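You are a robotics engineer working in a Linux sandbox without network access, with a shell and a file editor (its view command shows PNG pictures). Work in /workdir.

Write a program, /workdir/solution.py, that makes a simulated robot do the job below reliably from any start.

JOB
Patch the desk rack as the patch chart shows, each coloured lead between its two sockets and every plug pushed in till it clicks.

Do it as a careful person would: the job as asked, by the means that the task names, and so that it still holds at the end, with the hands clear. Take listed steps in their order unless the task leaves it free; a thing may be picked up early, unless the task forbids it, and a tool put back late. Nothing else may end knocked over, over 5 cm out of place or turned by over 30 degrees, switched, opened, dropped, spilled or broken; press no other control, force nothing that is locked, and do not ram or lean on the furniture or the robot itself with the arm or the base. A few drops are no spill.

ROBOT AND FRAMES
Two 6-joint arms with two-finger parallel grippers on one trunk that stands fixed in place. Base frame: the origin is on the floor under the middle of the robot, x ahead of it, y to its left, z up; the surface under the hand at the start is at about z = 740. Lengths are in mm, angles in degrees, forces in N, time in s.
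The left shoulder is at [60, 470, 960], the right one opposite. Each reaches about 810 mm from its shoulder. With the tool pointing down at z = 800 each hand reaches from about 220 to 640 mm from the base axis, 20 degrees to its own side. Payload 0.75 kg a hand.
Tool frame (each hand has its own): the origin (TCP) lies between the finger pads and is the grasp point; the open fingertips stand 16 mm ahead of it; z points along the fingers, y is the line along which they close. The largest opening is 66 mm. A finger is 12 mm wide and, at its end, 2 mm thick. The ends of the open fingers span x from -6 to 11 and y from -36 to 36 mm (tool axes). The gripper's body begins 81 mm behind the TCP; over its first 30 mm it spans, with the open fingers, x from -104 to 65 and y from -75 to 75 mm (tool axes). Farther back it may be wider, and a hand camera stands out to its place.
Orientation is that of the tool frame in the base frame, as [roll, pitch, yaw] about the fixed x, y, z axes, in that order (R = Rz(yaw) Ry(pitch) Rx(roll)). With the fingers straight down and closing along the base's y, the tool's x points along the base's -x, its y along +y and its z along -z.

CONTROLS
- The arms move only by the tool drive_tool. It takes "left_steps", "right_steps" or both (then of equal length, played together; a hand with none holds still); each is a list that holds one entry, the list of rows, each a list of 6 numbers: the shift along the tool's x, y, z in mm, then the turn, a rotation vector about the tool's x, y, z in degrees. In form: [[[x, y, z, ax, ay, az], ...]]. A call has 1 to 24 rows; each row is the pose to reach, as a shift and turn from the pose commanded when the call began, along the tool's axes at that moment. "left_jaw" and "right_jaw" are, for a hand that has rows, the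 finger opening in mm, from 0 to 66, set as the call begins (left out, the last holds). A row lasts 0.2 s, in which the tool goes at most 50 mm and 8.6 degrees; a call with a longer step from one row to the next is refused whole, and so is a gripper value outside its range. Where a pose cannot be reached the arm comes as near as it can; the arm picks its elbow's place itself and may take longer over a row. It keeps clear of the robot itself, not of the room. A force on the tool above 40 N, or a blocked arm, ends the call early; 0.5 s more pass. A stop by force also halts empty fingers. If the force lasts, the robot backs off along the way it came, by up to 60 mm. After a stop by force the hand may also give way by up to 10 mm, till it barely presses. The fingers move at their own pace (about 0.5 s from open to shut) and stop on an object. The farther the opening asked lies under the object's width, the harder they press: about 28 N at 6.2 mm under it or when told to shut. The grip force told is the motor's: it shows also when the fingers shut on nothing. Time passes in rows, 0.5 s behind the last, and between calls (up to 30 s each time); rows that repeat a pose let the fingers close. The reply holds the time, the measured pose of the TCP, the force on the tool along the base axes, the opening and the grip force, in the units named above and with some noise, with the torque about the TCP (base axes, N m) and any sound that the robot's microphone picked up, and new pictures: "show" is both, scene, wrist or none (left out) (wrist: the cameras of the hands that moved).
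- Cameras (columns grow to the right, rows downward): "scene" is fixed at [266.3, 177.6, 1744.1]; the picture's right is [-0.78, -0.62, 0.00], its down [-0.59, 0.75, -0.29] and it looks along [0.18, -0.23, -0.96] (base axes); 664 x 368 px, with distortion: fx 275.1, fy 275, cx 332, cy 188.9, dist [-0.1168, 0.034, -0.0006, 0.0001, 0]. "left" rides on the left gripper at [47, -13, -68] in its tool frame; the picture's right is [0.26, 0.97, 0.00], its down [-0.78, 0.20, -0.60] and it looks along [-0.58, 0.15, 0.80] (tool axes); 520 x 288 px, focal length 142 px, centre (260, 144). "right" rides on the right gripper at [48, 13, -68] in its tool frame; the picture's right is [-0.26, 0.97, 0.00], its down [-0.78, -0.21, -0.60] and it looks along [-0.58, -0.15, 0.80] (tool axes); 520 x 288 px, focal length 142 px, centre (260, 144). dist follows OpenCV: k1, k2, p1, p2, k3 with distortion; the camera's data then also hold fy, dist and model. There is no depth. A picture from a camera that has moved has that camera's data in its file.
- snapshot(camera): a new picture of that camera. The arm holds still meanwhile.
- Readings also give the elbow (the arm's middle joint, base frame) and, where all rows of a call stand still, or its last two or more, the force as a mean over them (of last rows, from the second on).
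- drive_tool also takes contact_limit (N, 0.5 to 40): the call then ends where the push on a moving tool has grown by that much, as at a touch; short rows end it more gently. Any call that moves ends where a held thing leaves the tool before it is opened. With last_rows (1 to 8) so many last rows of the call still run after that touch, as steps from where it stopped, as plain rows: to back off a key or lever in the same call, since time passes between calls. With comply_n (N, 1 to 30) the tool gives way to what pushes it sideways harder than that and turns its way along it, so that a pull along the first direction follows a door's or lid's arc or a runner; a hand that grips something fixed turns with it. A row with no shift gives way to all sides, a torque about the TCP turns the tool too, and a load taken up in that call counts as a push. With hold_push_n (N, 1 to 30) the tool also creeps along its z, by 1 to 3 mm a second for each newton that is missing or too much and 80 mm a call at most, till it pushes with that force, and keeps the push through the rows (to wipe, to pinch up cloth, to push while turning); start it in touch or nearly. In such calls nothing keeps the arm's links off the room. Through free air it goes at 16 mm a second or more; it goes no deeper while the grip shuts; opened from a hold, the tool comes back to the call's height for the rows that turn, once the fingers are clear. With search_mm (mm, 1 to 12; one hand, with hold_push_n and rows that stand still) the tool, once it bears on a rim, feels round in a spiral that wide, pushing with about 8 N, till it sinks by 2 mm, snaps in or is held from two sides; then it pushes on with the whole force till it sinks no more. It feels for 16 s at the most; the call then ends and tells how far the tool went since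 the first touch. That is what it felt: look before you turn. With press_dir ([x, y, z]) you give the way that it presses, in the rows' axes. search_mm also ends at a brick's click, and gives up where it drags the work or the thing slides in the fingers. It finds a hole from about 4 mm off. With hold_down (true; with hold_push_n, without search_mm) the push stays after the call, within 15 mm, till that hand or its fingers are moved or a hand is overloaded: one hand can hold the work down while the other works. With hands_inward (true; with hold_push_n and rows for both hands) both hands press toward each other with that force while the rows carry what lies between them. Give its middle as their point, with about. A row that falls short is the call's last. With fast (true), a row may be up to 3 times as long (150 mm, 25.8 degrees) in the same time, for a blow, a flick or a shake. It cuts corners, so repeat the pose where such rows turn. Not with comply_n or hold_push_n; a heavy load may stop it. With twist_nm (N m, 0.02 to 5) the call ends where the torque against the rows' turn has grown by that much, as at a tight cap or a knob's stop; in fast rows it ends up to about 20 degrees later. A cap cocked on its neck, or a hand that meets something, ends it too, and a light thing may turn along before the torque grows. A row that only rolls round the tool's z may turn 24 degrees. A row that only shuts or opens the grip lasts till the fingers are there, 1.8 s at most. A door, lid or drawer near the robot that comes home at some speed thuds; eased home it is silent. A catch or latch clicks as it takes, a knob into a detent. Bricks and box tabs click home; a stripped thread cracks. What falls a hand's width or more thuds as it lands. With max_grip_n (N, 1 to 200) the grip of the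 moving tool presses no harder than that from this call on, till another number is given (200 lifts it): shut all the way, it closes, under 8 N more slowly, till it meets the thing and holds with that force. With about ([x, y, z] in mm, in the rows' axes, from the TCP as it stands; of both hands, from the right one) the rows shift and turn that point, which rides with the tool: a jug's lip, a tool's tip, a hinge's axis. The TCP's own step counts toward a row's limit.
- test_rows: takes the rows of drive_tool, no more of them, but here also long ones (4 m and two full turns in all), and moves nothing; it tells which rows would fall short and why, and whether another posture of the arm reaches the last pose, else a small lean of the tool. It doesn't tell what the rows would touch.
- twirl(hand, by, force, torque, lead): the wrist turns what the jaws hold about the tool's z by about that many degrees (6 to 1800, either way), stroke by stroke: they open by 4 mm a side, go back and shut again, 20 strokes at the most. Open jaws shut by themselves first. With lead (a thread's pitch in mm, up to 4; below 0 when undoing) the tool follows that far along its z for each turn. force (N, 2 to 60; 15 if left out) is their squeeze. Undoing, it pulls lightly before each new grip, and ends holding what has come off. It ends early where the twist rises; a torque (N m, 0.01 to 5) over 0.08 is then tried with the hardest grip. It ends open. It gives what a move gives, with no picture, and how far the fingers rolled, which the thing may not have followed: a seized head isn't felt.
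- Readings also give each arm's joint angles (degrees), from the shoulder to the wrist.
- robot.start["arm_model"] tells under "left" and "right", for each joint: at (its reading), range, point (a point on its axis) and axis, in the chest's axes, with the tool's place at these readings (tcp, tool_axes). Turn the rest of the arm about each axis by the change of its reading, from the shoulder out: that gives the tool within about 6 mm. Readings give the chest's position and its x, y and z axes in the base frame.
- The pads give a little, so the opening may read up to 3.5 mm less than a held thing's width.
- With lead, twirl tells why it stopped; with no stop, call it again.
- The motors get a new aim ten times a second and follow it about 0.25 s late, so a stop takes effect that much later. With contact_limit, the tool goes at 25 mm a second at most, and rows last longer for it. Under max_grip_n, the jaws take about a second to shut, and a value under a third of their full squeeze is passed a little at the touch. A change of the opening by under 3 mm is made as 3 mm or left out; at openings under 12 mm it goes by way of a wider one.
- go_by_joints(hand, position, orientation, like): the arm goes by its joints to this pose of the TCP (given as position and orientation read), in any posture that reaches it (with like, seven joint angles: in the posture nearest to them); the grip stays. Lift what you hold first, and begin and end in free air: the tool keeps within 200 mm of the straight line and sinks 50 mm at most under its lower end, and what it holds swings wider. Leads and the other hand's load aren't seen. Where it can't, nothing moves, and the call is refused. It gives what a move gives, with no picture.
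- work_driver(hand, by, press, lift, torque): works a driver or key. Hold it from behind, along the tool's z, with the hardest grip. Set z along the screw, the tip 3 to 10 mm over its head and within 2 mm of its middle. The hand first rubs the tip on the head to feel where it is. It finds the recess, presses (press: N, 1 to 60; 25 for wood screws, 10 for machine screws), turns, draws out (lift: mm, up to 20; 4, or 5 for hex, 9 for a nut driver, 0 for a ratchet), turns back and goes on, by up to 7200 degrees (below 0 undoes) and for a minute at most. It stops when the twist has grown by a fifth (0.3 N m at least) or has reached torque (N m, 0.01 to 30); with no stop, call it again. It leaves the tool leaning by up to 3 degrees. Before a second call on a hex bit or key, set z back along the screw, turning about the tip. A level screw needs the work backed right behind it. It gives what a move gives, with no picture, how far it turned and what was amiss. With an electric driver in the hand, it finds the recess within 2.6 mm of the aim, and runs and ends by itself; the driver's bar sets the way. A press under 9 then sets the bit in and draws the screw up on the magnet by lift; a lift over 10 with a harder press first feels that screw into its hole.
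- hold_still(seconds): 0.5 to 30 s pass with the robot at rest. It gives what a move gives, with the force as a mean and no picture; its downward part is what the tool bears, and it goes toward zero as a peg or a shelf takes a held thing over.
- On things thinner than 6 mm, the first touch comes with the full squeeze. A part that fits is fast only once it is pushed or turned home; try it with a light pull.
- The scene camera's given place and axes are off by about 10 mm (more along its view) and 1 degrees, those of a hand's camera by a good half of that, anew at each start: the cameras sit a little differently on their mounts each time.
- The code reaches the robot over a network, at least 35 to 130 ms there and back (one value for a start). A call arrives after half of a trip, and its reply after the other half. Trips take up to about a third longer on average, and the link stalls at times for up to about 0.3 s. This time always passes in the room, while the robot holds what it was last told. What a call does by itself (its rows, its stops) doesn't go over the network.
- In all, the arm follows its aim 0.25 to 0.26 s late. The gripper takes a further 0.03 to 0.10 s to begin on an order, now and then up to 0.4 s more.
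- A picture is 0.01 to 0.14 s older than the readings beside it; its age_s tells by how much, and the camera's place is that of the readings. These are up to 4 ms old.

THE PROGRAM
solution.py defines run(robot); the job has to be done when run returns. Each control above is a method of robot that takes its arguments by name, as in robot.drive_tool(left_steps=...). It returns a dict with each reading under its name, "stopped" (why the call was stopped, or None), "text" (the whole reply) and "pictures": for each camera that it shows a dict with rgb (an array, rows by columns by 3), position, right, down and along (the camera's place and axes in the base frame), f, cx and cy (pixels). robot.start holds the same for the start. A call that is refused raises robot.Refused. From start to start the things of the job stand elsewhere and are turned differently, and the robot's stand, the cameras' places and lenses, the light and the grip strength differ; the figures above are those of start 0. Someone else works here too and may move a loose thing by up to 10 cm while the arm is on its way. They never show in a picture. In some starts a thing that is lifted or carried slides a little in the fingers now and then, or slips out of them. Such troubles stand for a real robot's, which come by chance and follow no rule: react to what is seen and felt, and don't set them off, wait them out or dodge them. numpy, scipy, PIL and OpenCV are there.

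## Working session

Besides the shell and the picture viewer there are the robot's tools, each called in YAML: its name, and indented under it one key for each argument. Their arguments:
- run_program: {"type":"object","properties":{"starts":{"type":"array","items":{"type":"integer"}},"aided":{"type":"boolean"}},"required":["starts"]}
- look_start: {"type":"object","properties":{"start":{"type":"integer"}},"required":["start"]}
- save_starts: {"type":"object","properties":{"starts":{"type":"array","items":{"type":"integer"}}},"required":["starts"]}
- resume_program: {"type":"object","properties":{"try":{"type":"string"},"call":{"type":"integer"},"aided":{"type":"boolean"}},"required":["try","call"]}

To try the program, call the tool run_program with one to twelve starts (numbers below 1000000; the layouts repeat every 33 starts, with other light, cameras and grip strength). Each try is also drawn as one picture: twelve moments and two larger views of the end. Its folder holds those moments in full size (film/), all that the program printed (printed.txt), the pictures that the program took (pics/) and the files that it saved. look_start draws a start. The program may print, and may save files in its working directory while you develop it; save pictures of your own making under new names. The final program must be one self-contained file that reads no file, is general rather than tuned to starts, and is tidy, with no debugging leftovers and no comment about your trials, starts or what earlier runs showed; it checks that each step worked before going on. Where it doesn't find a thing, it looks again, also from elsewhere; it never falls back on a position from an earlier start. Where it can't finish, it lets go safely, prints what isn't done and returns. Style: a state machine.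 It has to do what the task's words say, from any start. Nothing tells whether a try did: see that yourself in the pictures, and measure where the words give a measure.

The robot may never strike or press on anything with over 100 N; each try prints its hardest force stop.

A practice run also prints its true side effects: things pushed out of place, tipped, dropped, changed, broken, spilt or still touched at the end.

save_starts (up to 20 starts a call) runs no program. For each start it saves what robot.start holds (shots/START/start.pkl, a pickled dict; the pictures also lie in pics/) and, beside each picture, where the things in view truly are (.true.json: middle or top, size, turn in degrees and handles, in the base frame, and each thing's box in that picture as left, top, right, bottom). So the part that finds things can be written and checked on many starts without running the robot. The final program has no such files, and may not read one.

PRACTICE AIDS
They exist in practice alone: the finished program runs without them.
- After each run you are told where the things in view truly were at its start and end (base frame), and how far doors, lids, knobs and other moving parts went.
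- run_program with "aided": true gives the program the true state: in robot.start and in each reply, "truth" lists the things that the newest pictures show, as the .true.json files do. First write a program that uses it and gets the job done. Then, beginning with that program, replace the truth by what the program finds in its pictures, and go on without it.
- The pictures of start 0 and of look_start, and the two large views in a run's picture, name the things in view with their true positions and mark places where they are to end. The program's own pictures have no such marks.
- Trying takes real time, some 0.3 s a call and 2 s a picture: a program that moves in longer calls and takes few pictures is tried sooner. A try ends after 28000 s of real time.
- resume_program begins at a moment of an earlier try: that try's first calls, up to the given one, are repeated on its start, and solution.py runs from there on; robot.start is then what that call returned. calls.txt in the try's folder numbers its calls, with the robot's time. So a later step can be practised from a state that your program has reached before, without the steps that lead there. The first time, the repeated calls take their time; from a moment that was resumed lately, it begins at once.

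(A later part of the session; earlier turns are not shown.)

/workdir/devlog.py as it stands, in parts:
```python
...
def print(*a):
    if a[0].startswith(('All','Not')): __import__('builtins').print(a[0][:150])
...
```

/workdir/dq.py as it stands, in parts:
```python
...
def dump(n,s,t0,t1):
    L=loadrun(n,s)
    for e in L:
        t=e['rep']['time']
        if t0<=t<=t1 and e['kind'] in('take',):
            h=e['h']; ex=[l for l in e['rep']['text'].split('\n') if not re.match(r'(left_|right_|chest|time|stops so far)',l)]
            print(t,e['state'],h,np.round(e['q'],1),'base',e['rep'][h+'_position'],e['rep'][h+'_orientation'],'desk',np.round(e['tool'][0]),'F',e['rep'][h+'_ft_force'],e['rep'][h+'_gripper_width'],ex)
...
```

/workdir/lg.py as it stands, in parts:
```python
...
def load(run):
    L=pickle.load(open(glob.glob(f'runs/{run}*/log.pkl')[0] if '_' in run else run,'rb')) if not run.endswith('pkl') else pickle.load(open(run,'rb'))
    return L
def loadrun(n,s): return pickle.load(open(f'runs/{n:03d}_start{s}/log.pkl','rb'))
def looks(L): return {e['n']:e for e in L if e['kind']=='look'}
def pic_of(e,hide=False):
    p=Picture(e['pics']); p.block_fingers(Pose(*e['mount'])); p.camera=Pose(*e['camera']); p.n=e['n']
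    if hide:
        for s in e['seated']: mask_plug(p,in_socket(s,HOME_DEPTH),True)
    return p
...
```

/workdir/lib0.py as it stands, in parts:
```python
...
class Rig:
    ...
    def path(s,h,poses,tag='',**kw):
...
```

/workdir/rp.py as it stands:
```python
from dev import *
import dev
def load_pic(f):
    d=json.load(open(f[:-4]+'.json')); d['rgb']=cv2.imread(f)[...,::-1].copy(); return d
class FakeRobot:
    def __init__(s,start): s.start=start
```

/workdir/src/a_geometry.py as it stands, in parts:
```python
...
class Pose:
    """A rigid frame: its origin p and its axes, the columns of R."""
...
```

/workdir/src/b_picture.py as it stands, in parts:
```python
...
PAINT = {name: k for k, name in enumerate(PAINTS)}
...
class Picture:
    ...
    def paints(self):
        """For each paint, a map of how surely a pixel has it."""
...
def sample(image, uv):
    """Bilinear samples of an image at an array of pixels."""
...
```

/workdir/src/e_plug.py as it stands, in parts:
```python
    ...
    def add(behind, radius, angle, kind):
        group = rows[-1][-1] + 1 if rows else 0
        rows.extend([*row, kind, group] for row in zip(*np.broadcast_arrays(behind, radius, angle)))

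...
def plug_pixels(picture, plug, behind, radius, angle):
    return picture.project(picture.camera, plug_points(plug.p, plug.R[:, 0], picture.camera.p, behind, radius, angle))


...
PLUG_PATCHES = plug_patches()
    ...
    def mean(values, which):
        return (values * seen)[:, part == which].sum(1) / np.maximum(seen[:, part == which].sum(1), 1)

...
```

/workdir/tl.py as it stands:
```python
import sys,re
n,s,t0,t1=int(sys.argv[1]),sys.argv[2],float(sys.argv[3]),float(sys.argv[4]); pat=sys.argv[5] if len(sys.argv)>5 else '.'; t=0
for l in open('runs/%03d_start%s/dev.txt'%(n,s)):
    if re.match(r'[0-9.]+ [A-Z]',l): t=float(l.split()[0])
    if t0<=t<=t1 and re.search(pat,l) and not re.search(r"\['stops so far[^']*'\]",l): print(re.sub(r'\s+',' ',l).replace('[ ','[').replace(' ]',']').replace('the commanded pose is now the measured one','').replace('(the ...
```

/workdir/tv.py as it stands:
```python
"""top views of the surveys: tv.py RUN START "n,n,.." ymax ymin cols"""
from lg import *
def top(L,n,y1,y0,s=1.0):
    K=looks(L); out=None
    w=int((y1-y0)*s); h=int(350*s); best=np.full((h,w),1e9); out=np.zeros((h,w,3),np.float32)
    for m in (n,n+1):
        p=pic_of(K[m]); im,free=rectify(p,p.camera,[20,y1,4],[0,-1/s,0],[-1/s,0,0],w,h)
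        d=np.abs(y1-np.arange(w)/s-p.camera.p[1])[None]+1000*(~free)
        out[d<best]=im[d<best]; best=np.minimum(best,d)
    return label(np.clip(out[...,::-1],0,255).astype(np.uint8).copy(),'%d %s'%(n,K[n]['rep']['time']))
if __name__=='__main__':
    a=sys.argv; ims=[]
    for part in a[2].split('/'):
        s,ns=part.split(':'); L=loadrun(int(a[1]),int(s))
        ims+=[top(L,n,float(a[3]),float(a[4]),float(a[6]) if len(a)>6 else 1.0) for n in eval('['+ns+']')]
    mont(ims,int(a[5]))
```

```bash
cd /workdir; python tl.py 023 56 655 900 'loose|APPROACH|DRAG|see|STUDY|marks|FAIL|GRASP' | cut -c1-200 | head -50; python tv.py 23 "56:108,109/56:118,119/56:146,147/56:166,167" 480 -50 2 1.2
```

```text
 see 117 (23, 0.2) red like 0.92 78 tip [22.18 310.51 33.45] ax [0.15 -0.7] inhand [40.9 -1.27 61.54] [-0.05 30.79] w 24.5 
 see 117 (23, 0.2) red like 0.92 78 tip [22.18 310.52 33.46] ax [0.15 -0.74] inhand [40.9 -1.28 61.53] [-0.06 30.83] w 24.5 
 loose [118, 119] r(-87,118,-50) y(-30,364,-2) y(-36,443,10) 
667.3 APPROACH left red->2 cost 1.02 obs 0.00 behind 42 spot None at [-87.49 118.14] yaw -50 
 see 120 (30, 0.61) red like 0.47 72 tip [-87.62 118.08 10.38] ax [-49.56 2.28] inhand [13.79 6.49 76.64] [0.41 27.61] w 66.0 
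 see 120 (30, 0.61) red like 0.44 51 tip [-160.64 202.41 -9.45] ax [131.17 -13.31] inhand [-92.74 8.29 38.08] [1.54 -163.4] w 66.0 
 loose [121, 122] r(-87,117,-50) y(-36,444,10) y(-30,364,-2) 
679.0 APPROACH left red->2 cost 1.02 obs 0.00 behind 42 spot None at [-87.03 117.46] yaw -50 
 see 123 (32, 0.62) red like 0.41 75 tip [-87.39 117.99 10.22] ax [-49.24 7.03] inhand [16.45 6.55 79.42] [-1.19 22.9] w 65.7 
 see 123 (32, 0.62) red like 0.43 46 tip [-161.62 203.91 -4.51] ax [130.88 -7.58] inhand [-89.26 9.14 35.49] [1.37 -157.64] w 65.7 
 loose [124, 125] r(-155,211,122) y(-36,444,10) y(-30,364,-2) 
690.8 APPROACH left red->2 cost 9.70 obs 0.00 behind 42 spot 209 at [-155.46 211.27] yaw 122 
 see 126 (0, 0.0) red like 0.46 49 tip [-163.61 201.2 -7.96] ax [133.7 -11.46] inhand [-44.81 -3.39 74.64] [9.16 175.46] w 65.7 
 see 126 (0, 0.0) red like 0.46 74 tip [-87.47 118.42 7.8] ax [-48.93 2.4] inhand [67.32 -21.32 73.14] [-8.92 5.08] w 65.7 
 see 126 (0, 0.0) red like 0.43 44 tip [-88.9 119.06 18.8] ax [-50.94 16.78] inhand [67.81 -17.97 62.56] [-3.42 -8.68] w 65.7 
 see 126 (0, 0.0) red like 0.42 44 tip [-88.08 119.74 19.35] ax [-49.38 16.96] inhand [67.79 -18.87 61.77] [-4.81 -9.26] w 65.7 
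 see 126 (0, 0.0) red like 0.25 46 tip [-87.77 120.19 20.78] ax [-48.74 17.9] inhand [67.83 -19.04 60.24] [-5.13 -10.38] w 65.7 
 see 126 (0, 0.0) red like 0.35 37 tip [-83.6 123.43 43.] ax [-45.05 24.75] inhand [71.07 -19.13 37.64] [-6.29 -18.47] w 65.7 
 see 126 (0, 0.0) red like 0.42 36 tip [-154.79 204.82 -16.04] ax [126.41 -19.04] inhand [-44.31 -14.39 80.56] [0.39 169.63] w 65.7 
 see 126 (0, 0.0) red like 0.42 36 tip [-153.48 204.02 -13.86] ax [126.74 -20.8] inhand [-42.59 -14.58 78.54] [0.24 167.74] w 65.7 
 see 126 (0, 0.0) red like 0.39 33 tip [-151.79 202.33 -12.23] ax [127.6 -23.95] inhand [-40. -14.77 77.24] [0.16 164.22] w 65.7 
 see 126 (0, 0.0) red like 0.33 22 tip [-142.31 212.12 34.24] ax [120.82 0.36] inhand [-35.29 -17.13 29.1] [-0.39 -169.86] w 65.7 
 loose [127, 128] r(-88,118,-50) y(-30,364,-1) y(-36,443,9) 
707.4 APPROACH left red->2 cost 1.05 obs 0.00 behind 42 spot None at [-87.74 117.91] yaw -50 
 see 129 (32, 0.62) red like 0.45 76 tip [-87.25 117.99 11.47] ax [-49.13 8.3] inhand [14.13 4.61 77.86] [-1.44 21.57] w 66.0 
 see 129 (32, 0.62) red like 0.44 47 tip [-160.68 202.7 -8.6] ax [131. -12.47] inhand [-92.99 7.98 39.36] [2.04 -162.62] w 66.0 
 loose [130, 131, 132, 133, 134, 135, 136, 137] r(-31,374,8) y(-36,444,9) y(-30,366,-0) 
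771.5 APPROACH left yellow->4 cost 0.54 obs 0.00 behind 42 spot None at [-35.62 444.26] yaw 9 
 see 138 (18, 0.29) yellow like 0.95 72 tip [-36.1 443.24 10.95] ax [9.3 8.46] inhand [14.97 4.67 77.9] [-1.26 21.28] w 66.0 
 see 138 (18, 0.29) yellow like 0.70 48 tip [-148.38 424.51 -9.18] ax [-170.45 -7.94] inhand [-93.77 7.88 38.79] [1.44 -158.17] w 66.0 
786.3 GRASP left yellow->4 cost 1.44 obs 0.56 behind 42 spot None at [-36.1 443.24] yaw 9 
 see 139 (21, 0.36) yellow like 0.75 64 tip [-35.7 443.72 7.] ax [9.54 2.13] inhand [25.49 -1.32 49.26] [-0.2 36.37] w 24.3 
 see 139 (21, 0.36) yellow like 0.53 32 tip [-147.71 423.71 -4.95] ax [-169.82 -6.38] inhand [-70.98 0.24 -12.22] [0.83 -147.89] w 24.3 
 see 140 (13, 0.34) yellow like 0.97 80 tip [-36.09 443.8 7.17] ax [9.38 1.02] inhand [37.95 -2.46 32.56] [-0.08 29.07] w 24.3 
 see 141 (25, 0.23) yellow like 0.97 77 tip [-34.27 439.04 64.55] ax [9.27 4.88] inhand [37.25 0.34 32.76] [0.28 29.99] w 12.5 
 see 142 (23, 0.27) yellow like 0.96 73 tip [-24.56 100.09 32.19] ax [0.07 0.66] inhand [37.19 0.35 32.92] [0.07 29.21] w 12.3 
 see 143 (30, 0.3) yellow like 0.96 71 tip [-12.25 102.81 34.05] ax [0.09 0.19] inhand [37.26 0.36 32.79] [0.06 29.01] w 12.3 
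 see 144 (29, 0.29) yellow like 0.96 71 tip [-7.24 101.34 32.14] ax [0.02 -0.1] inhand [37.15 0.31 32.97] [0.03 29.24] w 12.3 
 see 145 (24, 0.2) yellow like 0.95 70 tip [21.71 99.85 32.81] ax [-1.23 0.29] inhand [44.98 4.77 51.72] [1.17 28.25] w 24.2 
 see 145 (24, 0.2) yellow like 0.94 72 tip [21.69 99.84 32.83] ax [-1.22 0.53] inhand [44.98 4.78 51.69] [1.15 28.01] w 24.2 
 loose [146, 147] r(-83,121,-51) y(-47,342,45) 
840.8 APPROACH left yellow->3 cost 1.04 obs 0.03 behind 72 spot 189 at [-47.48 341.58] yaw 45 
 see 148 (34, 0.48) yellow like 0.95 70 tip [-47.36 342.84 6.11] ax [45.96 3.58] inhand [39.37 1.45 96.57] [-1.06 26.31] w 65.9 
 see 148 (34, 0.48) yellow like 0.68 45 tip [-127.46 261.61 4.43] ax [-135.83 6.43] inhand [-60.37 2.43 41.17] [-0.77 -143.67] w 65.9 
847.7 DRAG left yellow->3 cost 4.74 obs 3.73 behind 72 spot 189 at [-47.36 342.84] yaw 46 
 loose [150, 151] r(-80,118,-47) y(-89,295,47) 
872.8 APPROACH left yellow->3 cost 0.01 obs 0.00 behind 42 spot 189 at [-89.3 294.96] yaw 47 
 see 152 (42, 0.54) yellow like 0.96 77 tip [-92.1 290.91 11.61] ax [45.45 7.16] inhand [10.27 2.29 71.97] [1.02 22.86] w 66.0 
 see 152 (42, 0.54) yellow like 0.66 54 tip [-166.81 216.35 5.53] ax [-135.8 2.58] inhand [-84.11 -0.61 24.42] [-2.37 -147.38] w 66.0 
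879.7 GRASP left yellow->3 cost 0.02 obs 0.00 behind 42 spot 189 at [-92.1 290.91] yaw 45 
```

```bash
cd /workdir; python lg.py 23 56 "120,123,117,110" 2 1.6; cat src/b_picture.py; sed -n 1,252p src/e_plug.py
```

```text
# ---------------------------------------------------------------- pictures

WOOD = np.array([180.0, 148.0, 115.0])
PAINTS = {
    "wood": [(180, 148, 115), (115, 90, 66), (75, 52, 34)],
    "dark": [(28, 27, 27), (62, 62, 64)],
    "white": [(235, 235, 235), (150, 147, 142)],
    "cream": [(228, 216, 172), (150, 135, 100)],
    "red": [(205, 55, 48), (198, 74, 60), (110, 26, 22)],
    "yellow": [(240, 205, 45), (218, 194, 70), (170, 135, 20)],
    "blue": [(50, 90, 210), (68, 90, 138), (36, 46, 76)],
    "green": [(50, 150, 60), (78, 148, 98), (42, 80, 48)],
}
PAINT = {name: k for k, name in enumerate(PAINTS)}
LEAD_COLOURS = ("red", "yellow", "blue", "white", "green")


def colour_features(rgb):
    rgb = np.asarray(rgb, np.float32)
    total = rgb.sum(-1) + 45.0
    r, g, b = (rgb[..., k] for k in range(3))
    return np.stack([(r - g) / total * 38.0, (b - g) / total * 30.0, np.log(total) * 3.0], -1)


class Picture:
    """A camera picture. The camera's frame (right, down, along) is pose as the robot gives it, and camera
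    as it truly is in the desk frame."""

    def __init__(self, data):
        self.rgb = np.asarray(data["rgb"], np.float32)
        axes = np.stack([data["right"], data["down"], data["along"]], 1)
        self.pose = Pose(data["position"], Rotation.from_matrix(axes).as_matrix())
        self.focal = np.array([data["f"], data.get("fy", data["f"])])
        self.centre = np.array([data["cx"], data["cy"]]) - 0.5
        self.dist = data.get("dist")
        self.size = np.array(self.rgb.shape[1::-1])
        self.blocked = np.zeros(self.rgb.shape[:2], np.uint8)
        self.rgb = self._balanced()
        self.camera = self._paints = None

    def _balanced(self):
        """The picture with the desk's wood brought to its standard colour."""
        pixels = self.rgb[::3, ::3].reshape(-1, 3) + 1.0
        ratio = np.log(pixels[:, ::2] / pixels[:, 1:2])
        lit = pixels[:, 1] > 70
        middle = np.log(WOOD[::2] / WOOD[1])
        for reach in (0.13, 0.08, 0.06):
            wood = lit & (np.abs(ratio - middle).max(1) < reach)
            if wood.mean() < 0.02:
                return self.rgb
            middle = np.median(ratio[wood], 0)
        green = np.percentile(pixels[wood, 1], 60)
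        return self.rgb * (WOOD / (green * np.exp([middle[0], 0.0, middle[1]]))).astype(np.float32)

    @property
    def paints(self):
        """For each paint, a map of how surely a pixel has it."""
        if self._paints is None:
            features = colour_features(cv2.GaussianBlur(self.rgb, (0, 0), 0.6))
            cost = np.stack([np.min([((features - colour_features(c)) ** 2).sum(-1) for c in shades], 0)
                             for shades in PAINTS.values()])
            odds = np.exp(cost.min(0) - cost)
            self._paints = (odds / odds.sum(0)).astype(np.float32)
        return self._paints

    def pixel(self, local):
        """Pixels of points given in the camera's frame."""
        depth = local[..., 2:]
        xy = local[..., :2] / np.maximum(depth, 1.0)
        if self.dist is not None:
            k1, k2, p1, p2, k3 = self.dist
            x, y = np.clip(xy[..., 0], -3, 3), np.clip(xy[..., 1], -3, 3)
            r = x * x + y * y
            grow = 1 + r * (k1 + r * (k2 + r * k3))
            xy = np.stack([x * grow + 2 * p1 * x * y + p2 * (r + 2 * x * x),
                           y * grow + p1 * (r + 2 * y * y) + 2 * p2 * x * y], -1)
        return np.where(depth > 1.0, xy * self.focal + self.centre, -1e4)

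    def project(self, camera, points):
        return self.pixel((points - camera.p) @ camera.R)

    def free(self, uv, margin=2.0):
        """Whether pixels lie in the picture and aren't hidden by the hand."""
        inside = ((uv >= margin) & (uv <= self.size - 1 - margin)).all(-1)
        col, row = np.moveaxis(np.clip(np.rint(uv), 0, self.size - 1).astype(int), -1, 0)
        return inside & (self.blocked[row, col] == 0)

    def block_fingers(self, mount):
        """Mark what the fingers hide: what is dark grey below the line through their tips."""
        a, b = self.project(mount, np.array([[10.0, -30, 17], [10, 30, 17]]))
        rows, cols = np.indices(self.blocked.shape)
        smooth = cv2.blur(self.rgb, (3, 3))
        grey = (smooth.max(-1) < 125) & (np.ptp(smooth, axis=-1) < 22)
        grey &= rows - a[1] > (cols - a[0]) * (b[1] - a[1]) / (b[0] - a[0])
        _, parts = cv2.connectedComponents(cv2.morphologyEx(grey.astype(np.uint8), cv2.MORPH_OPEN, np.ones((5, 5))))
        fingers = np.isin(parts, parts[-40:]) & (parts > 0)
        self.blocked = cv2.dilate(fingers.astype(np.uint8), np.ones((5, 5)))

    def paint_at(self, paint, uv):
        col, row = np.moveaxis(np.clip(np.rint(uv), 0, self.size - 1).astype(int), -1, 0)
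        return self.paints[paint, row, col]


def sample(image, uv):
    """Bilinear samples of an image at an array of pixels."""
    flat = np.asarray(uv, np.float32).reshape(-1, 2)
    count = len(flat)
    flat = np.concatenate([flat, np.zeros((-count % 1024, 2), np.float32)]).reshape(-1, 1024, 2)
    values = cv2.remap(image, flat, None, cv2.INTER_LINEAR, borderMode=cv2.BORDER_REPLICATE)
    return values.reshape(-1, *image.shape[2:])[:count].reshape(*uv.shape[:-1], *image.shape[2:])


def find_edges(picture, uv, normal, reach, ridge, group, breadth=1.0, known=None):
    """Search along each normal for a step in colour or, where ridge is set, a dark line.

    Steps of one group share their change of colour, unless it is known. Returns the offsets in pixels and their strengths."""
    pace = 0.5
    offsets = np.arange(-reach - 2.0, reach + 2.01, pace)
    along = normal[:, ::-1] * [1, -1]
    grid = uv[:, None] + offsets[:, None] * normal[:, None]
    breadth = np.broadcast_to(breadth, len(uv))[:, None, None]
    profile = sum(sample(picture.rgb, grid + k * breadth * along[:, None]) for k in (-1, 0, 1)) / 3
    slope = 0.5 * (profile[:, 5:-3] - profile[:, 3:-5] + profile[:, 6:-2] - profile[:, 2:-6])
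    change = profile[:, -4:].mean(1) - profile[:, :4].mean(1)
    for g in np.unique(group):
        change[group == g] = np.median(change[group == g], 0)
    if known is not None:
        change = np.where(known.any(1, keepdims=True), known, change)
    grey = profile.mean(-1)
    hollow = 0.5 * (grey[:, 1:-7] + grey[:, 7:-1]) - 0.25 * (grey[:, 3:-5] + 2 * grey[:, 4:-4] + grey[:, 5:-3])
    response = np.where(ridge[:, None], 1.5 * hollow, np.einsum("nkc,nc->nk", slope, unit(change)))
    peak = np.clip(response.argmax(1), 1, response.shape[1] - 2)
    before, best, after = (response[np.arange(len(uv)), peak + k] for k in (-1, 0, 1))
    is_peak = (best >= before) & (best >= after) & (best > 0)
    fraction = np.clip(0.5 * (after - before) / np.maximum(2 * best - before - after, 1e-6), -0.5, 0.5)
    return offsets[peak + 4] + fraction * pace, np.where(is_peak, best, 0.0)


def edge_spread(strength):
    """Standard error in pixels of an edge of this strength."""
    return np.hypot(0.25, 4.0 / np.maximum(strength, 1.0))



# ---------------------------------------------------------------- plugs
# A plug's frame: origin at its tip, x the way it points. Its parts are given by their distance behind the tip.

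PLUG_HEIGHT, HOME_DEPTH, CABLE_LENGTH = 6.8, 25.0, 350.0
HAIRPIN = 50.0      # between the plugs of a slack lead
FLANK, RING, SHOULDER, BAND, HEEL = range(5)
BODY, BY_BAND, ON_BAND, BESIDE, NOSE = range(5)
Sighting = namedtuple("Sighting", "plug agreeing likeness")


def plug_edges():
    """Edge points of a plug: distance behind the tip, radius, angle from the side facing the camera, kind, group."""
    rows = []

    def add(behind, radius, angle, kind):
        group = rows[-1][-1] + 1 if rows else 0
        rows.extend([*row, kind, group] for row in zip(*np.broadcast_arrays(behind, radius, angle)))

    for angle in (-90, 90):
        for behind in (np.linspace(28, 38, 7), np.linspace(40, 50, 6), np.linspace(65, 73, 5)):
            add(behind, np.interp(behind, [28, 57, 73], [6.2, 6.52, 6.18]), angle, FLANK)
    for behind in (8.2, 12.93):
        add(behind, 3.17, np.linspace(-40, 40, 5), RING)
    add(25.26, 5.8, np.linspace(-50, 50, 9), SHOULDER)
    for behind in (52.16, 62.1):
        add(behind, 6.52, np.linspace(-55, 55, 11), BAND)
    for side in (-1, 1):
        add(80.6, 4.2, side * np.linspace(42, 58, 3), HEEL)
    rows = np.array(rows)
    return rows[:, 0], rows[:, 1], np.radians(rows[:, 2]), rows[:, 3].astype(int), rows[:, 4].astype(int)


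PLUG_EDGES = plug_edges()


def plug_points(tip, axis, eye, behind, radius, angle):
    """Points on the surface of plugs (tips and axes may be batches), as seen from an eye."""
    tip, axis = tip[..., None, :], axis[..., None, :]
    toward = eye - tip
    toward = toward - axis * (toward * axis).sum(-1, keepdims=True)
    distance = np.linalg.norm(toward, axis=-1)
    toward = unit(toward)
    limit = np.arccos(np.minimum(radius / distance, 0.9))
    angle = np.clip(angle, -limit, limit)[..., None]
    across = np.cross(axis, toward)
    return tip - behind[:, None] * axis + radius[:, None] * (np.cos(angle) * toward + np.sin(angle) * across)


def plug_pixels(picture, plug, behind, radius, angle):
    return picture.project(picture.camera, plug_points(plug.p, plug.R[:, 0], picture.camera.p, behind, radius, angle))


def telling_colour(colour):
    """The direction in colour that tells a plug from the desk, lit or in shadow."""
    if colour == "white":
        return np.array([0.1, 0.5, 0.85])
    paint = np.array(PAINTS[colour][0], float)
    return paint - unit(WOOD) * (paint @ unit(WOOD))


def measure_plug_edges(picture, plug, colour, reach):
    """Edge points of a plug near where its pose expects them: index, pixel, normal, standard error and contrast."""
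    behind, radius, angle, kind, group = PLUG_EDGES
    uv = plug_pixels(picture, plug, behind, radius, angle)
    side = kind == FLANK
    tangent = plug_pixels(picture, plug, behind + side, radius, angle + 0.05 * ~side) - uv
    inner = plug_pixels(picture, plug, behind + np.where(kind == HEEL, -1, ~side), radius, angle * ~side) - uv
    scale = np.linalg.norm(plug_pixels(picture, plug, behind + 1, radius, angle) - uv, axis=1)
    eye = -plug.inv()(picture.camera.p)[0]
    use = picture.free(uv, reach + 2) & (scale > np.array([0.3, 0.9, 0.3, 0.35, 0.9])[kind])
    index = np.flatnonzero(use & ((kind != SHOULDER) | (eye > 15)) & ((kind != HEEL) | (eye < 90)))
    if len(index) < 8:
        return index[:0], uv[:0], uv[:0], scale[:0], scale[:0]
    uv, normal, kind = uv[index], unit(tangent[index])[:, ::-1] * [1, -1], kind[index]
    inward = np.sign((inner[index] * normal).sum(1))
    known = np.outer(inward * np.isin(kind, (FLANK, SHOULDER, HEEL)), telling_colour(colour))
    offset, strength = find_edges(picture, uv, normal, reach, kind == RING, group[index], 0.6, known)
    found = uv + offset[:, None] * normal
    error = edge_spread(strength) * np.array([1.7, 1.0, 1.3, 0.8, 1.3])[kind]
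    before, after = (sample(picture.rgb, found + k * normal).mean(1) + 10 for k in (-2.5, 2.5))
    contrast = (before - after) / (before + after) * (kind != RING)
    return [part[strength > 5] for part in (index, found, normal, error, contrast)]


def plug_moved(plug, step):
    """The plug moved in its own axes about the middle of its barrel."""
    middle = Pose([-45.0, 0, 0])
    return plug @ middle.moved(step[:6]) @ middle.inv()


def fit_plug_edges(picture, prior, colour, spread, step):
    """Refine a plug's step from a prior pose on its edges. Returns its pose and how many edge points agree.

    A seventh parameter tells how far the bright side of an edge spreads into the dark one."""
    step, agreeing = np.r_[step, 0.0], 0
    for reach in (4, 2.5, 1.5):
        index, found, normal, error, contrast = measure_plug_edges(picture, plug_moved(prior, step), colour, reach)
        if len(index) < 12:
            return plug_moved(prior, step), 0
        parts = [part[index] for part in PLUG_EDGES[:3]]

        def misfit(s):
            off = ((plug_pixels(picture, plug_moved(prior, s), *parts) - found) * normal).sum(1)
            return (off + (0.1 + s[6]) * contrast) / error

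        step, _, residual = robust_fit(misfit, step, 1.5, np.r_[spread, 0.12])
        agreeing = int((np.abs(residual * error) < 0.7).sum())
    return plug_moved(prior, step), agreeing


def plug_patches():
    """Points on and round a plug: distance behind the tip, radius, angle, weight of its paint there, and part."""
    rows = []
    for behind in (27, 31, 36, 41, 46, 50, 65, 69, 73, 78):
        part = BY_BAND if 45 < behind < 70 else BODY
        rows += [(behind, 6.3 - 1.5 * (behind > 75), angle, 1.0, part) for angle in (-45, 0, 45)]
        rows += [(behind, radius, angle, -0.45, BESIDE) for radius in (8.5, 11.5) for angle in (-90, 90)]
    rows += [(behind, 6.7, angle, -0.4, ON_BAND) for behind in (55.5, 57.5, 59.5) for angle in (-35, 0, 35)]
    rows += [(behind, 6.0, angle, -0.5, BESIDE) for behind in (10, 16, 22, 86) for angle in (-90, 90)]
    rows += [(behind, 2.0, angle, -0.3, NOSE) for behind in (6, 11, 16, 21) for angle in (-90, 90)]
    rows += [(behind, 2.0, 0, 0.7, BODY) for behind in (85, 89, 93)]
    rows = np.array(rows)
    return rows[:, 0], rows[:, 1], np.radians(rows[:, 2]), rows[:, 3], rows[:, 4]


PLUG_PATCHES = plug_patches()


def plug_likeness(picture, colour, tips, axes):
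    """How much the picture shows a plug of this colour at each of a batch of poses; 1 is a perfect match."""
    behind, radius, angle, weight, part = PLUG_PATCHES
    uv = picture.project(picture.camera, plug_points(tips, axes, picture.camera.p, behind, radius, angle))
    seen = picture.free(uv, 0)
    paint = sample(picture.paints[PAINT[colour]], uv)
    seen &= (weight < 0) | (sum(picture.paint_at(PAINT[name], uv) for name in LEAD_COLOURS if name != colour) < 0.6)
    light = sample(picture.rgb, uv) @ unit(np.array(PAINTS[colour][0], np.float32))

    def mean(values, which):
        return (values * seen)[:, part == which].sum(1) / np.maximum(seen[:, part == which].sum(1), 1)

    full = np.maximum(weight, 0)
    shape = (paint * weight * seen).sum(1) / np.maximum(seen @ full, 0.6 * full.sum())
    band = np.clip(1 - mean(light, ON_BAND) / (mean(light, BY_BAND) + 1), 0, 1)
    band = np.where(seen[:, part == ON_BAND].sum(1) > 2, 0.25 + 0.75 * np.tanh(band / 0.4), 0.75)
    return shape * band * (1 - (0.25 if colour == "white" else 0.5) * mean(paint, NOSE))


def match_plug(picture, prior, colour, spread):
    """The step from a prior pose at which the picture looks most like a plug, and the likeness there."""
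    def score(steps):
        axes = Rotation.from_rotvec(np.radians(steps[:, 3:])).apply(X)
        tips = prior(steps[:, :3] + 45 * (axes - X))
        return plug_likeness(picture, colour, tips, axes @ prior.R.T) - 0.003 * ((steps / spread) ** 2).sum(1)

    return best_of_swarm(score, spread, 7, 150)


def recognise_plug(picture, prior, colour, spread):
    """A sighting of a plug that is expected near a prior pose."""
    spread = np.array(spread, float)
    step, likeness = match_plug(picture, prior, colour, spread)
    fits = [fit_plug_edges(picture, prior, colour, spread, start) for start in (step, np.zeros(6))]
    return Sighting(*fits[fits[1][1] > fits[0][1]], likeness)


def level(plug):
    """The plug as it would lie flat on the desk."""
    return Pose([*plug.p[:2], PLUG_HEIGHT], rot(yaw_of(plug) * Z))


def resting(plug):
    """The plug lying flat, unless it is clearly propped up by something."""
    pitch = np.degrees(np.arcsin(plug.R[2, 0]))
    if plug(-50 * X)[2] < PLUG_HEIGHT + 3 and abs(pitch) < 7:
        return level(plug)
    return Pose(plug.p, rot(yaw_of(plug) * Z) @ rot(-pitch * Y))


def either_way(plug):
    """The plug, and the same turned round about its band: a white one looks much alike both ways."""
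    return plug, plug @ Pose(-114 * X, rot(180 * Z))


def in_socket(socket, depth, roll=0.0):
    """A plug on a socket's axis, its tip that far in."""
    return Pose(SOCKETS[socket] + depth * X, rot(roll * X))


def mask_plug(picture, plug, blocked):
    """Block the pixels of a plug's barrel, or free a strip along its middle that was taken for the fingers."""
    stops, radius = ((26, 55, 80), 7.0) if blocked else ((0, 45, 95), 5.6)
    behind, angle = np.array(list(product(stops, np.radians([-90, 90])))).T
    outline = plug_pixels(picture, plug, behind, np.full(6, radius), angle)
    if np.abs(outline).max() < 2000:
        cv2.fillConvexPoly(picture.blocked, cv2.convexHull(np.rint(outline).astype(np.int32)), int(blocked))


def covered_length(picture, plug, colour, length):
    """How far from its tip another lead lies across the front part of a plug, if one does."""
    behind = np.arange(2.0, length)
    uv = plug_pixels(picture, plug, behind, np.where(behind < 25, 3.2, 6.3), 0 * behind)
    other = sum(picture.paint_at(PAINT[name], uv) * (behind > 27 if name == "white" else 1)     # bright metal looks white
                for name in LEAD_COLOURS if name != colour)
    covered = np.convolve(other, np.ones(4) / 4, "same") > 0.75
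    return behind[covered].max(initial=0.0)


def find_plugs(picture, colour, least=0.25):
    """What looks like a plug of one colour on the desk in a picture, either way round: likeness and pose."""
    grid = np.stack(np.meshgrid(np.arange(-380, -8, 2.5), np.arange(-620, 620, 2.5), [PLUG_HEIGHT]), -1)[:, :, 0]
    uv = picture.project(picture.camera, grid)
    paint = sample(picture.paints[PAINT[colour]], uv) * picture.free(uv, 0)
    body = cv2.blur(paint.astype(np.float32), (4, 4)) - cv2.blur(paint.astype(np.float32), (17, 17))
    peaks = np.flatnonzero((body > 0.25) & (body > cv2.dilate(body, np.ones((3, 3))) - 0.12))
    spots = grid.reshape(-1, 3)[peaks[np.argsort(-body.ravel()[peaks])[:250]]]
    if not len(spots):
        return []
    yaws = np.arange(0, 360, 10.0)
    spot, yaw, behind = (a.ravel() for a in np.meshgrid(np.arange(len(spots)), np.arange(len(yaws)), [34, 42, 70]))
    axes = np.array([heading(a) for a in yaws])[yaw]
    tips = spots[spot] + behind[:, None] * axes
    values = np.concatenate([plug_likeness(picture, colour, tips[k:k + 4000], axes[k:k + 4000])
                             for k in range(0, len(tips), 4000)])
    values[tips[:, 0] > 5] = 0
    found, bands = [], tips - 52 * axes
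    while len(found) < 8 and values.max() > 0.7 * least:
        best = values.argmax()
        matches = []
        for prior in either_way(Pose(tips[best], rot(yaws[yaw[best]] * Z))):
            step, value = match_plug(picture, prior, colour, np.array([3, 2, 0.5, 0.1, 0.5, 5]))
            matches.append((value, plug_moved(prior, step)))
        found += matches
        local = max(matches, key=lambda entry: entry[0])[1].inv()(bands) + 52 * X
        values[(np.abs(local[:, 0]) < 32) & (np.abs(local[:, 1]) < 10)] = 0
        values[best] = 0
    return [entry for entry in found if entry[0] > least]


def locate_plug(picture, prior, colour):
    """The pose of a plug that a close picture shows about at a prior pose, be it propped up, or None."""
    seen, turned = (recognise_plug(picture, way, colour, [6, 5, 2, 0.1, 3, 6]) for way in either_way(prior))
    if seen.agreeing < max(60, turned.agreeing):
        eye = picture.camera.p
        for _, plug in find_plugs(picture, colour):
            middle = plug(-50 * X)
            for height in (PLUG_HEIGHT, 18, 30, 42) if np.linalg.norm(middle - prior(-50 * X)) < 45 else ():
                raised = plug.shifted((eye - middle) * (height - middle[2]) / (eye - middle)[2])
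                other = recognise_plug(picture, raised, colour, [4, 3, 5, 0.1, 10, 5])
                seen = other if other.agreeing > seen.agreeing + 8 else seen
    return seen.plug if seen.likeness > 0.5 and seen.agreeing > 32 else None
```

View /workdir/tmp/m.png

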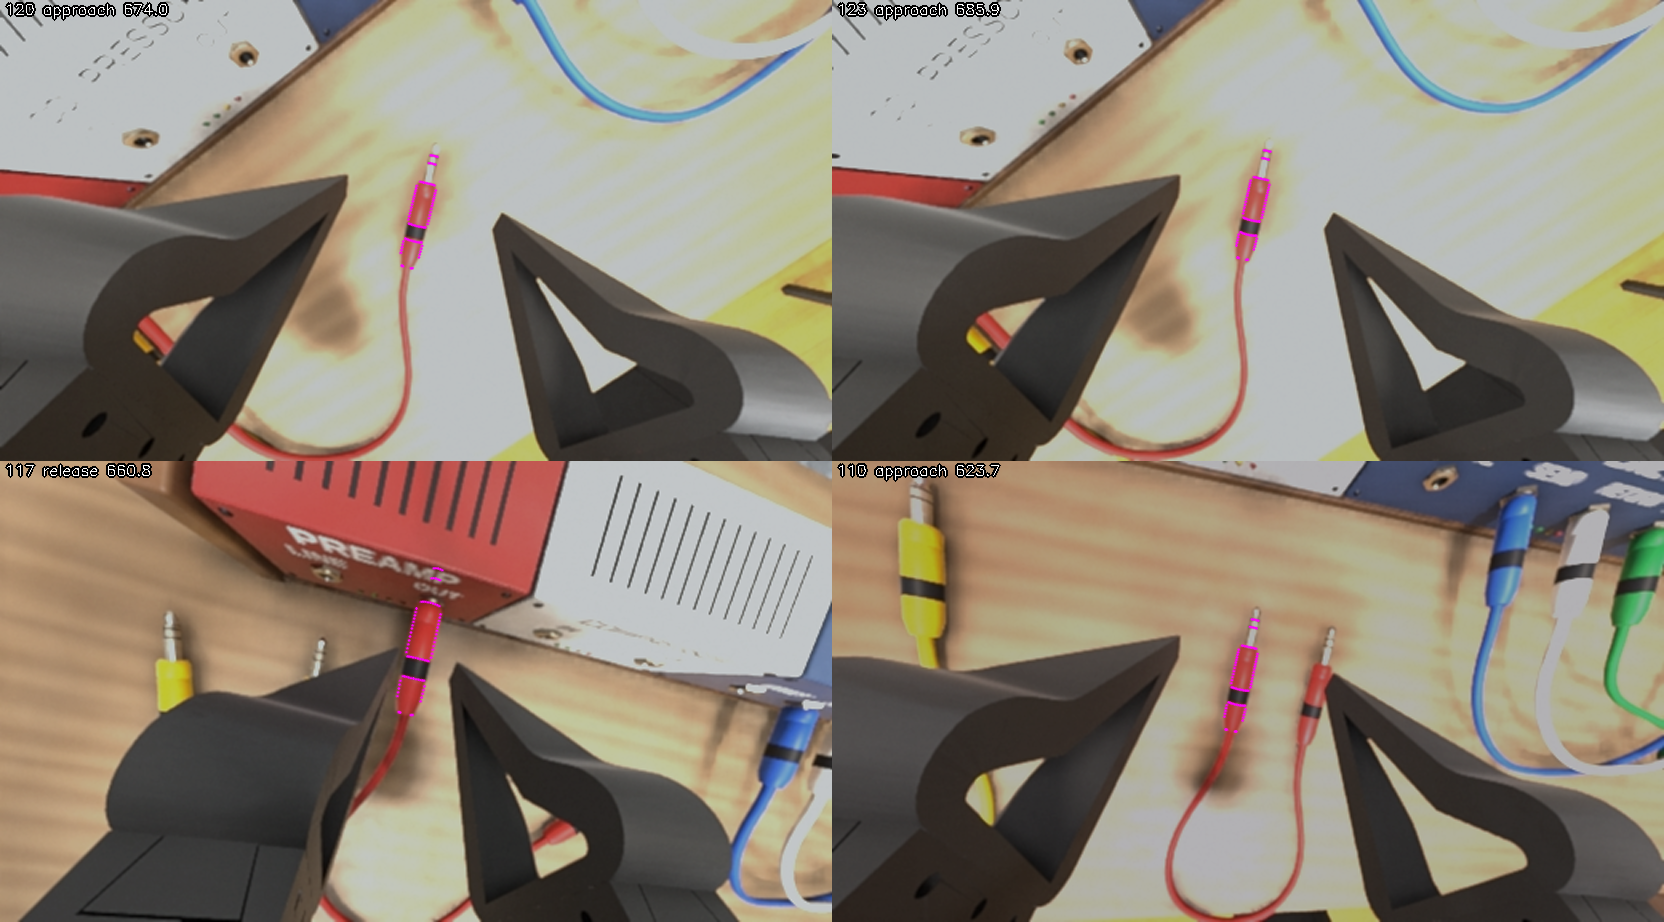

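```bash
cd /workdir; cat > tmp/c1.py <<'E'
import sys; sys.path.insert(0,'.')
from lg import *
L=loadrun(23,56); K=looks(L)
for n in (110,120,123,126,129):
    e=K[n]; p=pic_of(e); F=[f for f in L if f['kind']=='plug' and f['n']==n][0 if n!=126 else 1]
    pl=Pose(*F['plug']); b,r,a,w,part=PLUG_PATCHES
    uv=plug_pixels(p,pl,b,r,a); s=w==1
    c=sample(p.rgb,uv[s]); raw=sample(np.asarray(e['pics']['rgb'],np.float32),uv[s])
    print(n,F['like'],'bal',np.percentile(c,[20,50,80],0).round().tolist(),'raw',np.median(raw,0), {k:round(float(sample(p.paints[v],uv[s]).mean()),2) for k,v in PAINT.items() if sample(p.paints[v],uv[s]).mean()>.03}, 'gain',np.median(p.rgb/(np.asarray(e['pics']['rgb'])+1e-3),(0,1)))
E
python tmp/c1.py
cat > tmp/c2.py <<'E'
import sys; sys.path.insert(0,'.')
from lg import *
import collections
rows=[]
for f in sorted(glob.glob('runs/02[0-3]_start*/log.pkl')):
    L=pickle.load(open(f,'rb'))
    seen=set()
    for e in L:
        if e['kind']=='plug' and e['n'] not in seen:
            seen.add(e['n']); rows.append((f[5:16],e['n'],e['state'],e['colour'],e['like'],e['agree']))
pickle.dump(rows,open('tmp/rows.pkl','wb'))
print(len(rows))
for r in rows:
    if r[4]<0.62 and r[5]>50: print(*r[:4],'%.2f'%r[4],r[5])
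E
python tmp/c2.py | head -70
```

```text
110 0.9197523011269247 bal [[169.0, 63.0, 55.0], [171.0, 71.0, 61.0], [178.0, 82.0, 77.0]] raw [244.7  101.74  86.03] {'wood': 0.08, 'red': 0.92} gain [0.7  0.69 0.71]
120 0.4664614075203276 bal [[178.0, 81.0, 69.0], [182.0, 95.0, 81.0], [189.0, 119.0, 109.0]] raw [244.88 124.9  106.41] {'wood': 0.53, 'red': 0.47} gain [0.74 0.76 0.76]
123 0.41306062070614524 bal [[177.0, 82.0, 70.0], [180.0, 93.0, 81.0], [186.0, 114.0, 108.0]] raw [245.83 124.76 107.76] {'wood': 0.55, 'red': 0.45} gain [0.73 0.75 0.75]
126 0.4570412252855646 bal [[175.0, 77.0, 66.0], [178.0, 99.0, 87.0], [181.0, 117.0, 110.0]] raw [247.   133.48 116.56] {'wood': 0.56, 'red': 0.44} gain [0.72 0.74 0.75]
129 0.45153429828089714 bal [[178.0, 80.0, 68.0], [180.0, 90.0, 79.0], [187.0, 120.0, 112.0]] raw [244.95 120.45 104.35] {'wood': 0.5, 'red': 0.5} gain [0.74 0.75 0.76]
3209
022_start41 172 enter green 0.62 51
023_start33 114 grasp white 0.60 82
023_start33 115 lift white 0.58 62
023_start33 116 enter white 0.60 61
023_start33 117 enter white 0.61 63
023_start33 118 enter white 0.60 64
023_start33 119 release white 0.60 74
023_start33 126 enter white 0.61 60
023_start33 129 release white 0.60 73
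023_start33 155 inspect white 0.60 73
023_start56 120 approach red 0.47 72
023_start56 123 approach red 0.41 75
023_start56 129 approach red 0.45 76
023_start56 205 approach red 0.60 55
023_start64 101 grasp white 0.62 55
```

```bash
cd /workdir; python tl.py 023 56 960 1300 'APPROACH|DRAG|cable_grip|way_out|FAIL|GRASP|loose|!|RECOVER|WITHDRAW' | cut -c1-170 | head -70; python tv.py 23 "56:166,167/56:181,182/56:185,186/56:193,194/56:203,204/56:211,212" 480 -50 3 0.9
```

```text
 loose [166, 167] r(-62,74,-60) 
966.1 APPROACH left red->2 cost 3.13 obs 1.05 behind 49 spot None at [-61.74 73.95] yaw -60 
972.5 DRAG left red->2 cost 8.23 obs 5.88 behind 66 spot None at [-59.98 74.16] yaw -56 
 cable_grip (array([-163.77, 187.98, 15.4]), np.float64(-25.64299975562236)) 
 way_out [-48.3 -12.94 0.] 
 ! 989.4 ['heard: pop'] 
989.4 WITHDRAW 
 FAIL it isn't in its socket 
 loose [181, 182] r(-123,60,-70) y(-21,156,6) 
1034.9 APPROACH left red->2 cost 1.58 obs 0.00 behind 42 spot None at [-122.82 60.23] yaw -70 
1043.5 DRAG left red->2 cost 5.65 obs 3.66 behind 57 spot None at [-121.31 60.06] yaw -67 
 cable_grip (array([-167.83, 158.77, 16.99]), np.float64(-54.586505899702956)) 
 FAIL the fingers shut to 8.4 mm on its cable 
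1057.7 WITHDRAW 
 loose [185, 186] r(-113,64,-63) y(-21,140,-6) 
1066.6 APPROACH left red->2 cost 1.76 obs 0.00 behind 42 spot None at [-113.22 63.95] yaw -63 
1074.9 DRAG left red->2 cost 5.86 obs 4.04 behind 42 spot None at [-112.25 63.17] yaw -61 
 cable_grip (array([-167.93, 157.53, 16.99]), np.float64(-55.28944439847277)) 
 way_out [-43.3 25. 0.] 
 ! 1092.2 ['stopped in row 13 (left hand): the force on the tool passed its limit at 40 N ; '] 
 FAIL drag ended early: stopped in row 13 (left hand): the force on the tool passed its limit at 40 N ;  
1092.2 RECOVER 
1092.2 WITHDRAW 
 loose [189, 190] r(-129,68,-69) y(-26,154,9) 
1100.4 APPROACH left red->2 cost 1.57 obs 0.00 behind 42 spot None at [-129.49 68.12] yaw -69 
1108.7 DRAG left red->2 cost 5.30 obs 3.64 behind 42 spot None at [-127.51 66.18] yaw -65 
 cable_grip (array([-184.19, 179.67, 16.34]), np.float64(-52.43443158886037)) 
 way_out [-50. 0. 0.] 
1128.6 WITHDRAW 
 loose [193, 194] r(-174,69,-79) y(-62,175,18) 
1138.0 APPROACH left red->2 cost 1.11 obs 0.00 behind 42 spot None at [-174.38 68.92] yaw -79 
1145.8 DRAG left red->2 cost 4.62 obs 3.39 behind 49 spot None at [-175.04 65.22] yaw -79 
 cable_grip (array([-208.25, 187.21, 16.34]), np.float64(-56.51550238664255)) 
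 way_out [-35. 60.62 0.] 
1165.9 WITHDRAW 
 loose [197, 198] r(-190,122,-78) y(-140,298,66) 
1175.2 APPROACH left yellow->3 cost 0.00 obs 0.00 behind 42 spot 189 at [-139.71 297.79] yaw 66 
1183.8 GRASP left yellow->3 cost 0.86 obs 0.46 behind 57 spot 189 at [-140.28 294.76] yaw 64 
1206.8 WITHDRAW 
 loose [203, 204] r(-201,116,-81) y(-44,219,37) 
1214.5 APPROACH left red->2 cost 0.69 obs 0.00 behind 42 spot None at [-200.56 116.11] yaw -81 
1221.9 DRAG left red->2 cost 6.63 obs 6.33 behind 42 spot None at [-202.09 103.53] yaw -83 
 cable_grip (array([-224.29, 218.31, 14.76]), np.float64(-69.59119367818751)) 
 way_out [-25. 43.3 0.] 
1241.3 WITHDRAW 
 loose [207, 208] r(-226,141,-85) y(-49,221,40) 
1251.5 APPROACH left red->2 cost 0.48 obs 0.00 behind 42 spot None at [-225.56 141.39] yaw -85 
1259.3 DRAG left red->2 cost 6.37 obs 4.96 behind 72 spot None at [-226.98 140.51] yaw -86 
 cable_grip (array([-238.79, 257.73, 14.76]), np.float64(-73.81626370051528)) 
 way_out [-12.94 48.3 0.] 
1277.5 WITHDRAW 
 loose [211, 212] r(-239,167,-92) y(-49,221,40) 
1287.4 APPROACH left yellow->3 cost 0.01 obs 0.00 behind 42 spot None at [-48.84 220.95] yaw 40 
1294.3 GRASP left yellow->3 cost 0.09 obs 0.08 behind 42 spot None at [-51.11 219.72] yaw 40 
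```

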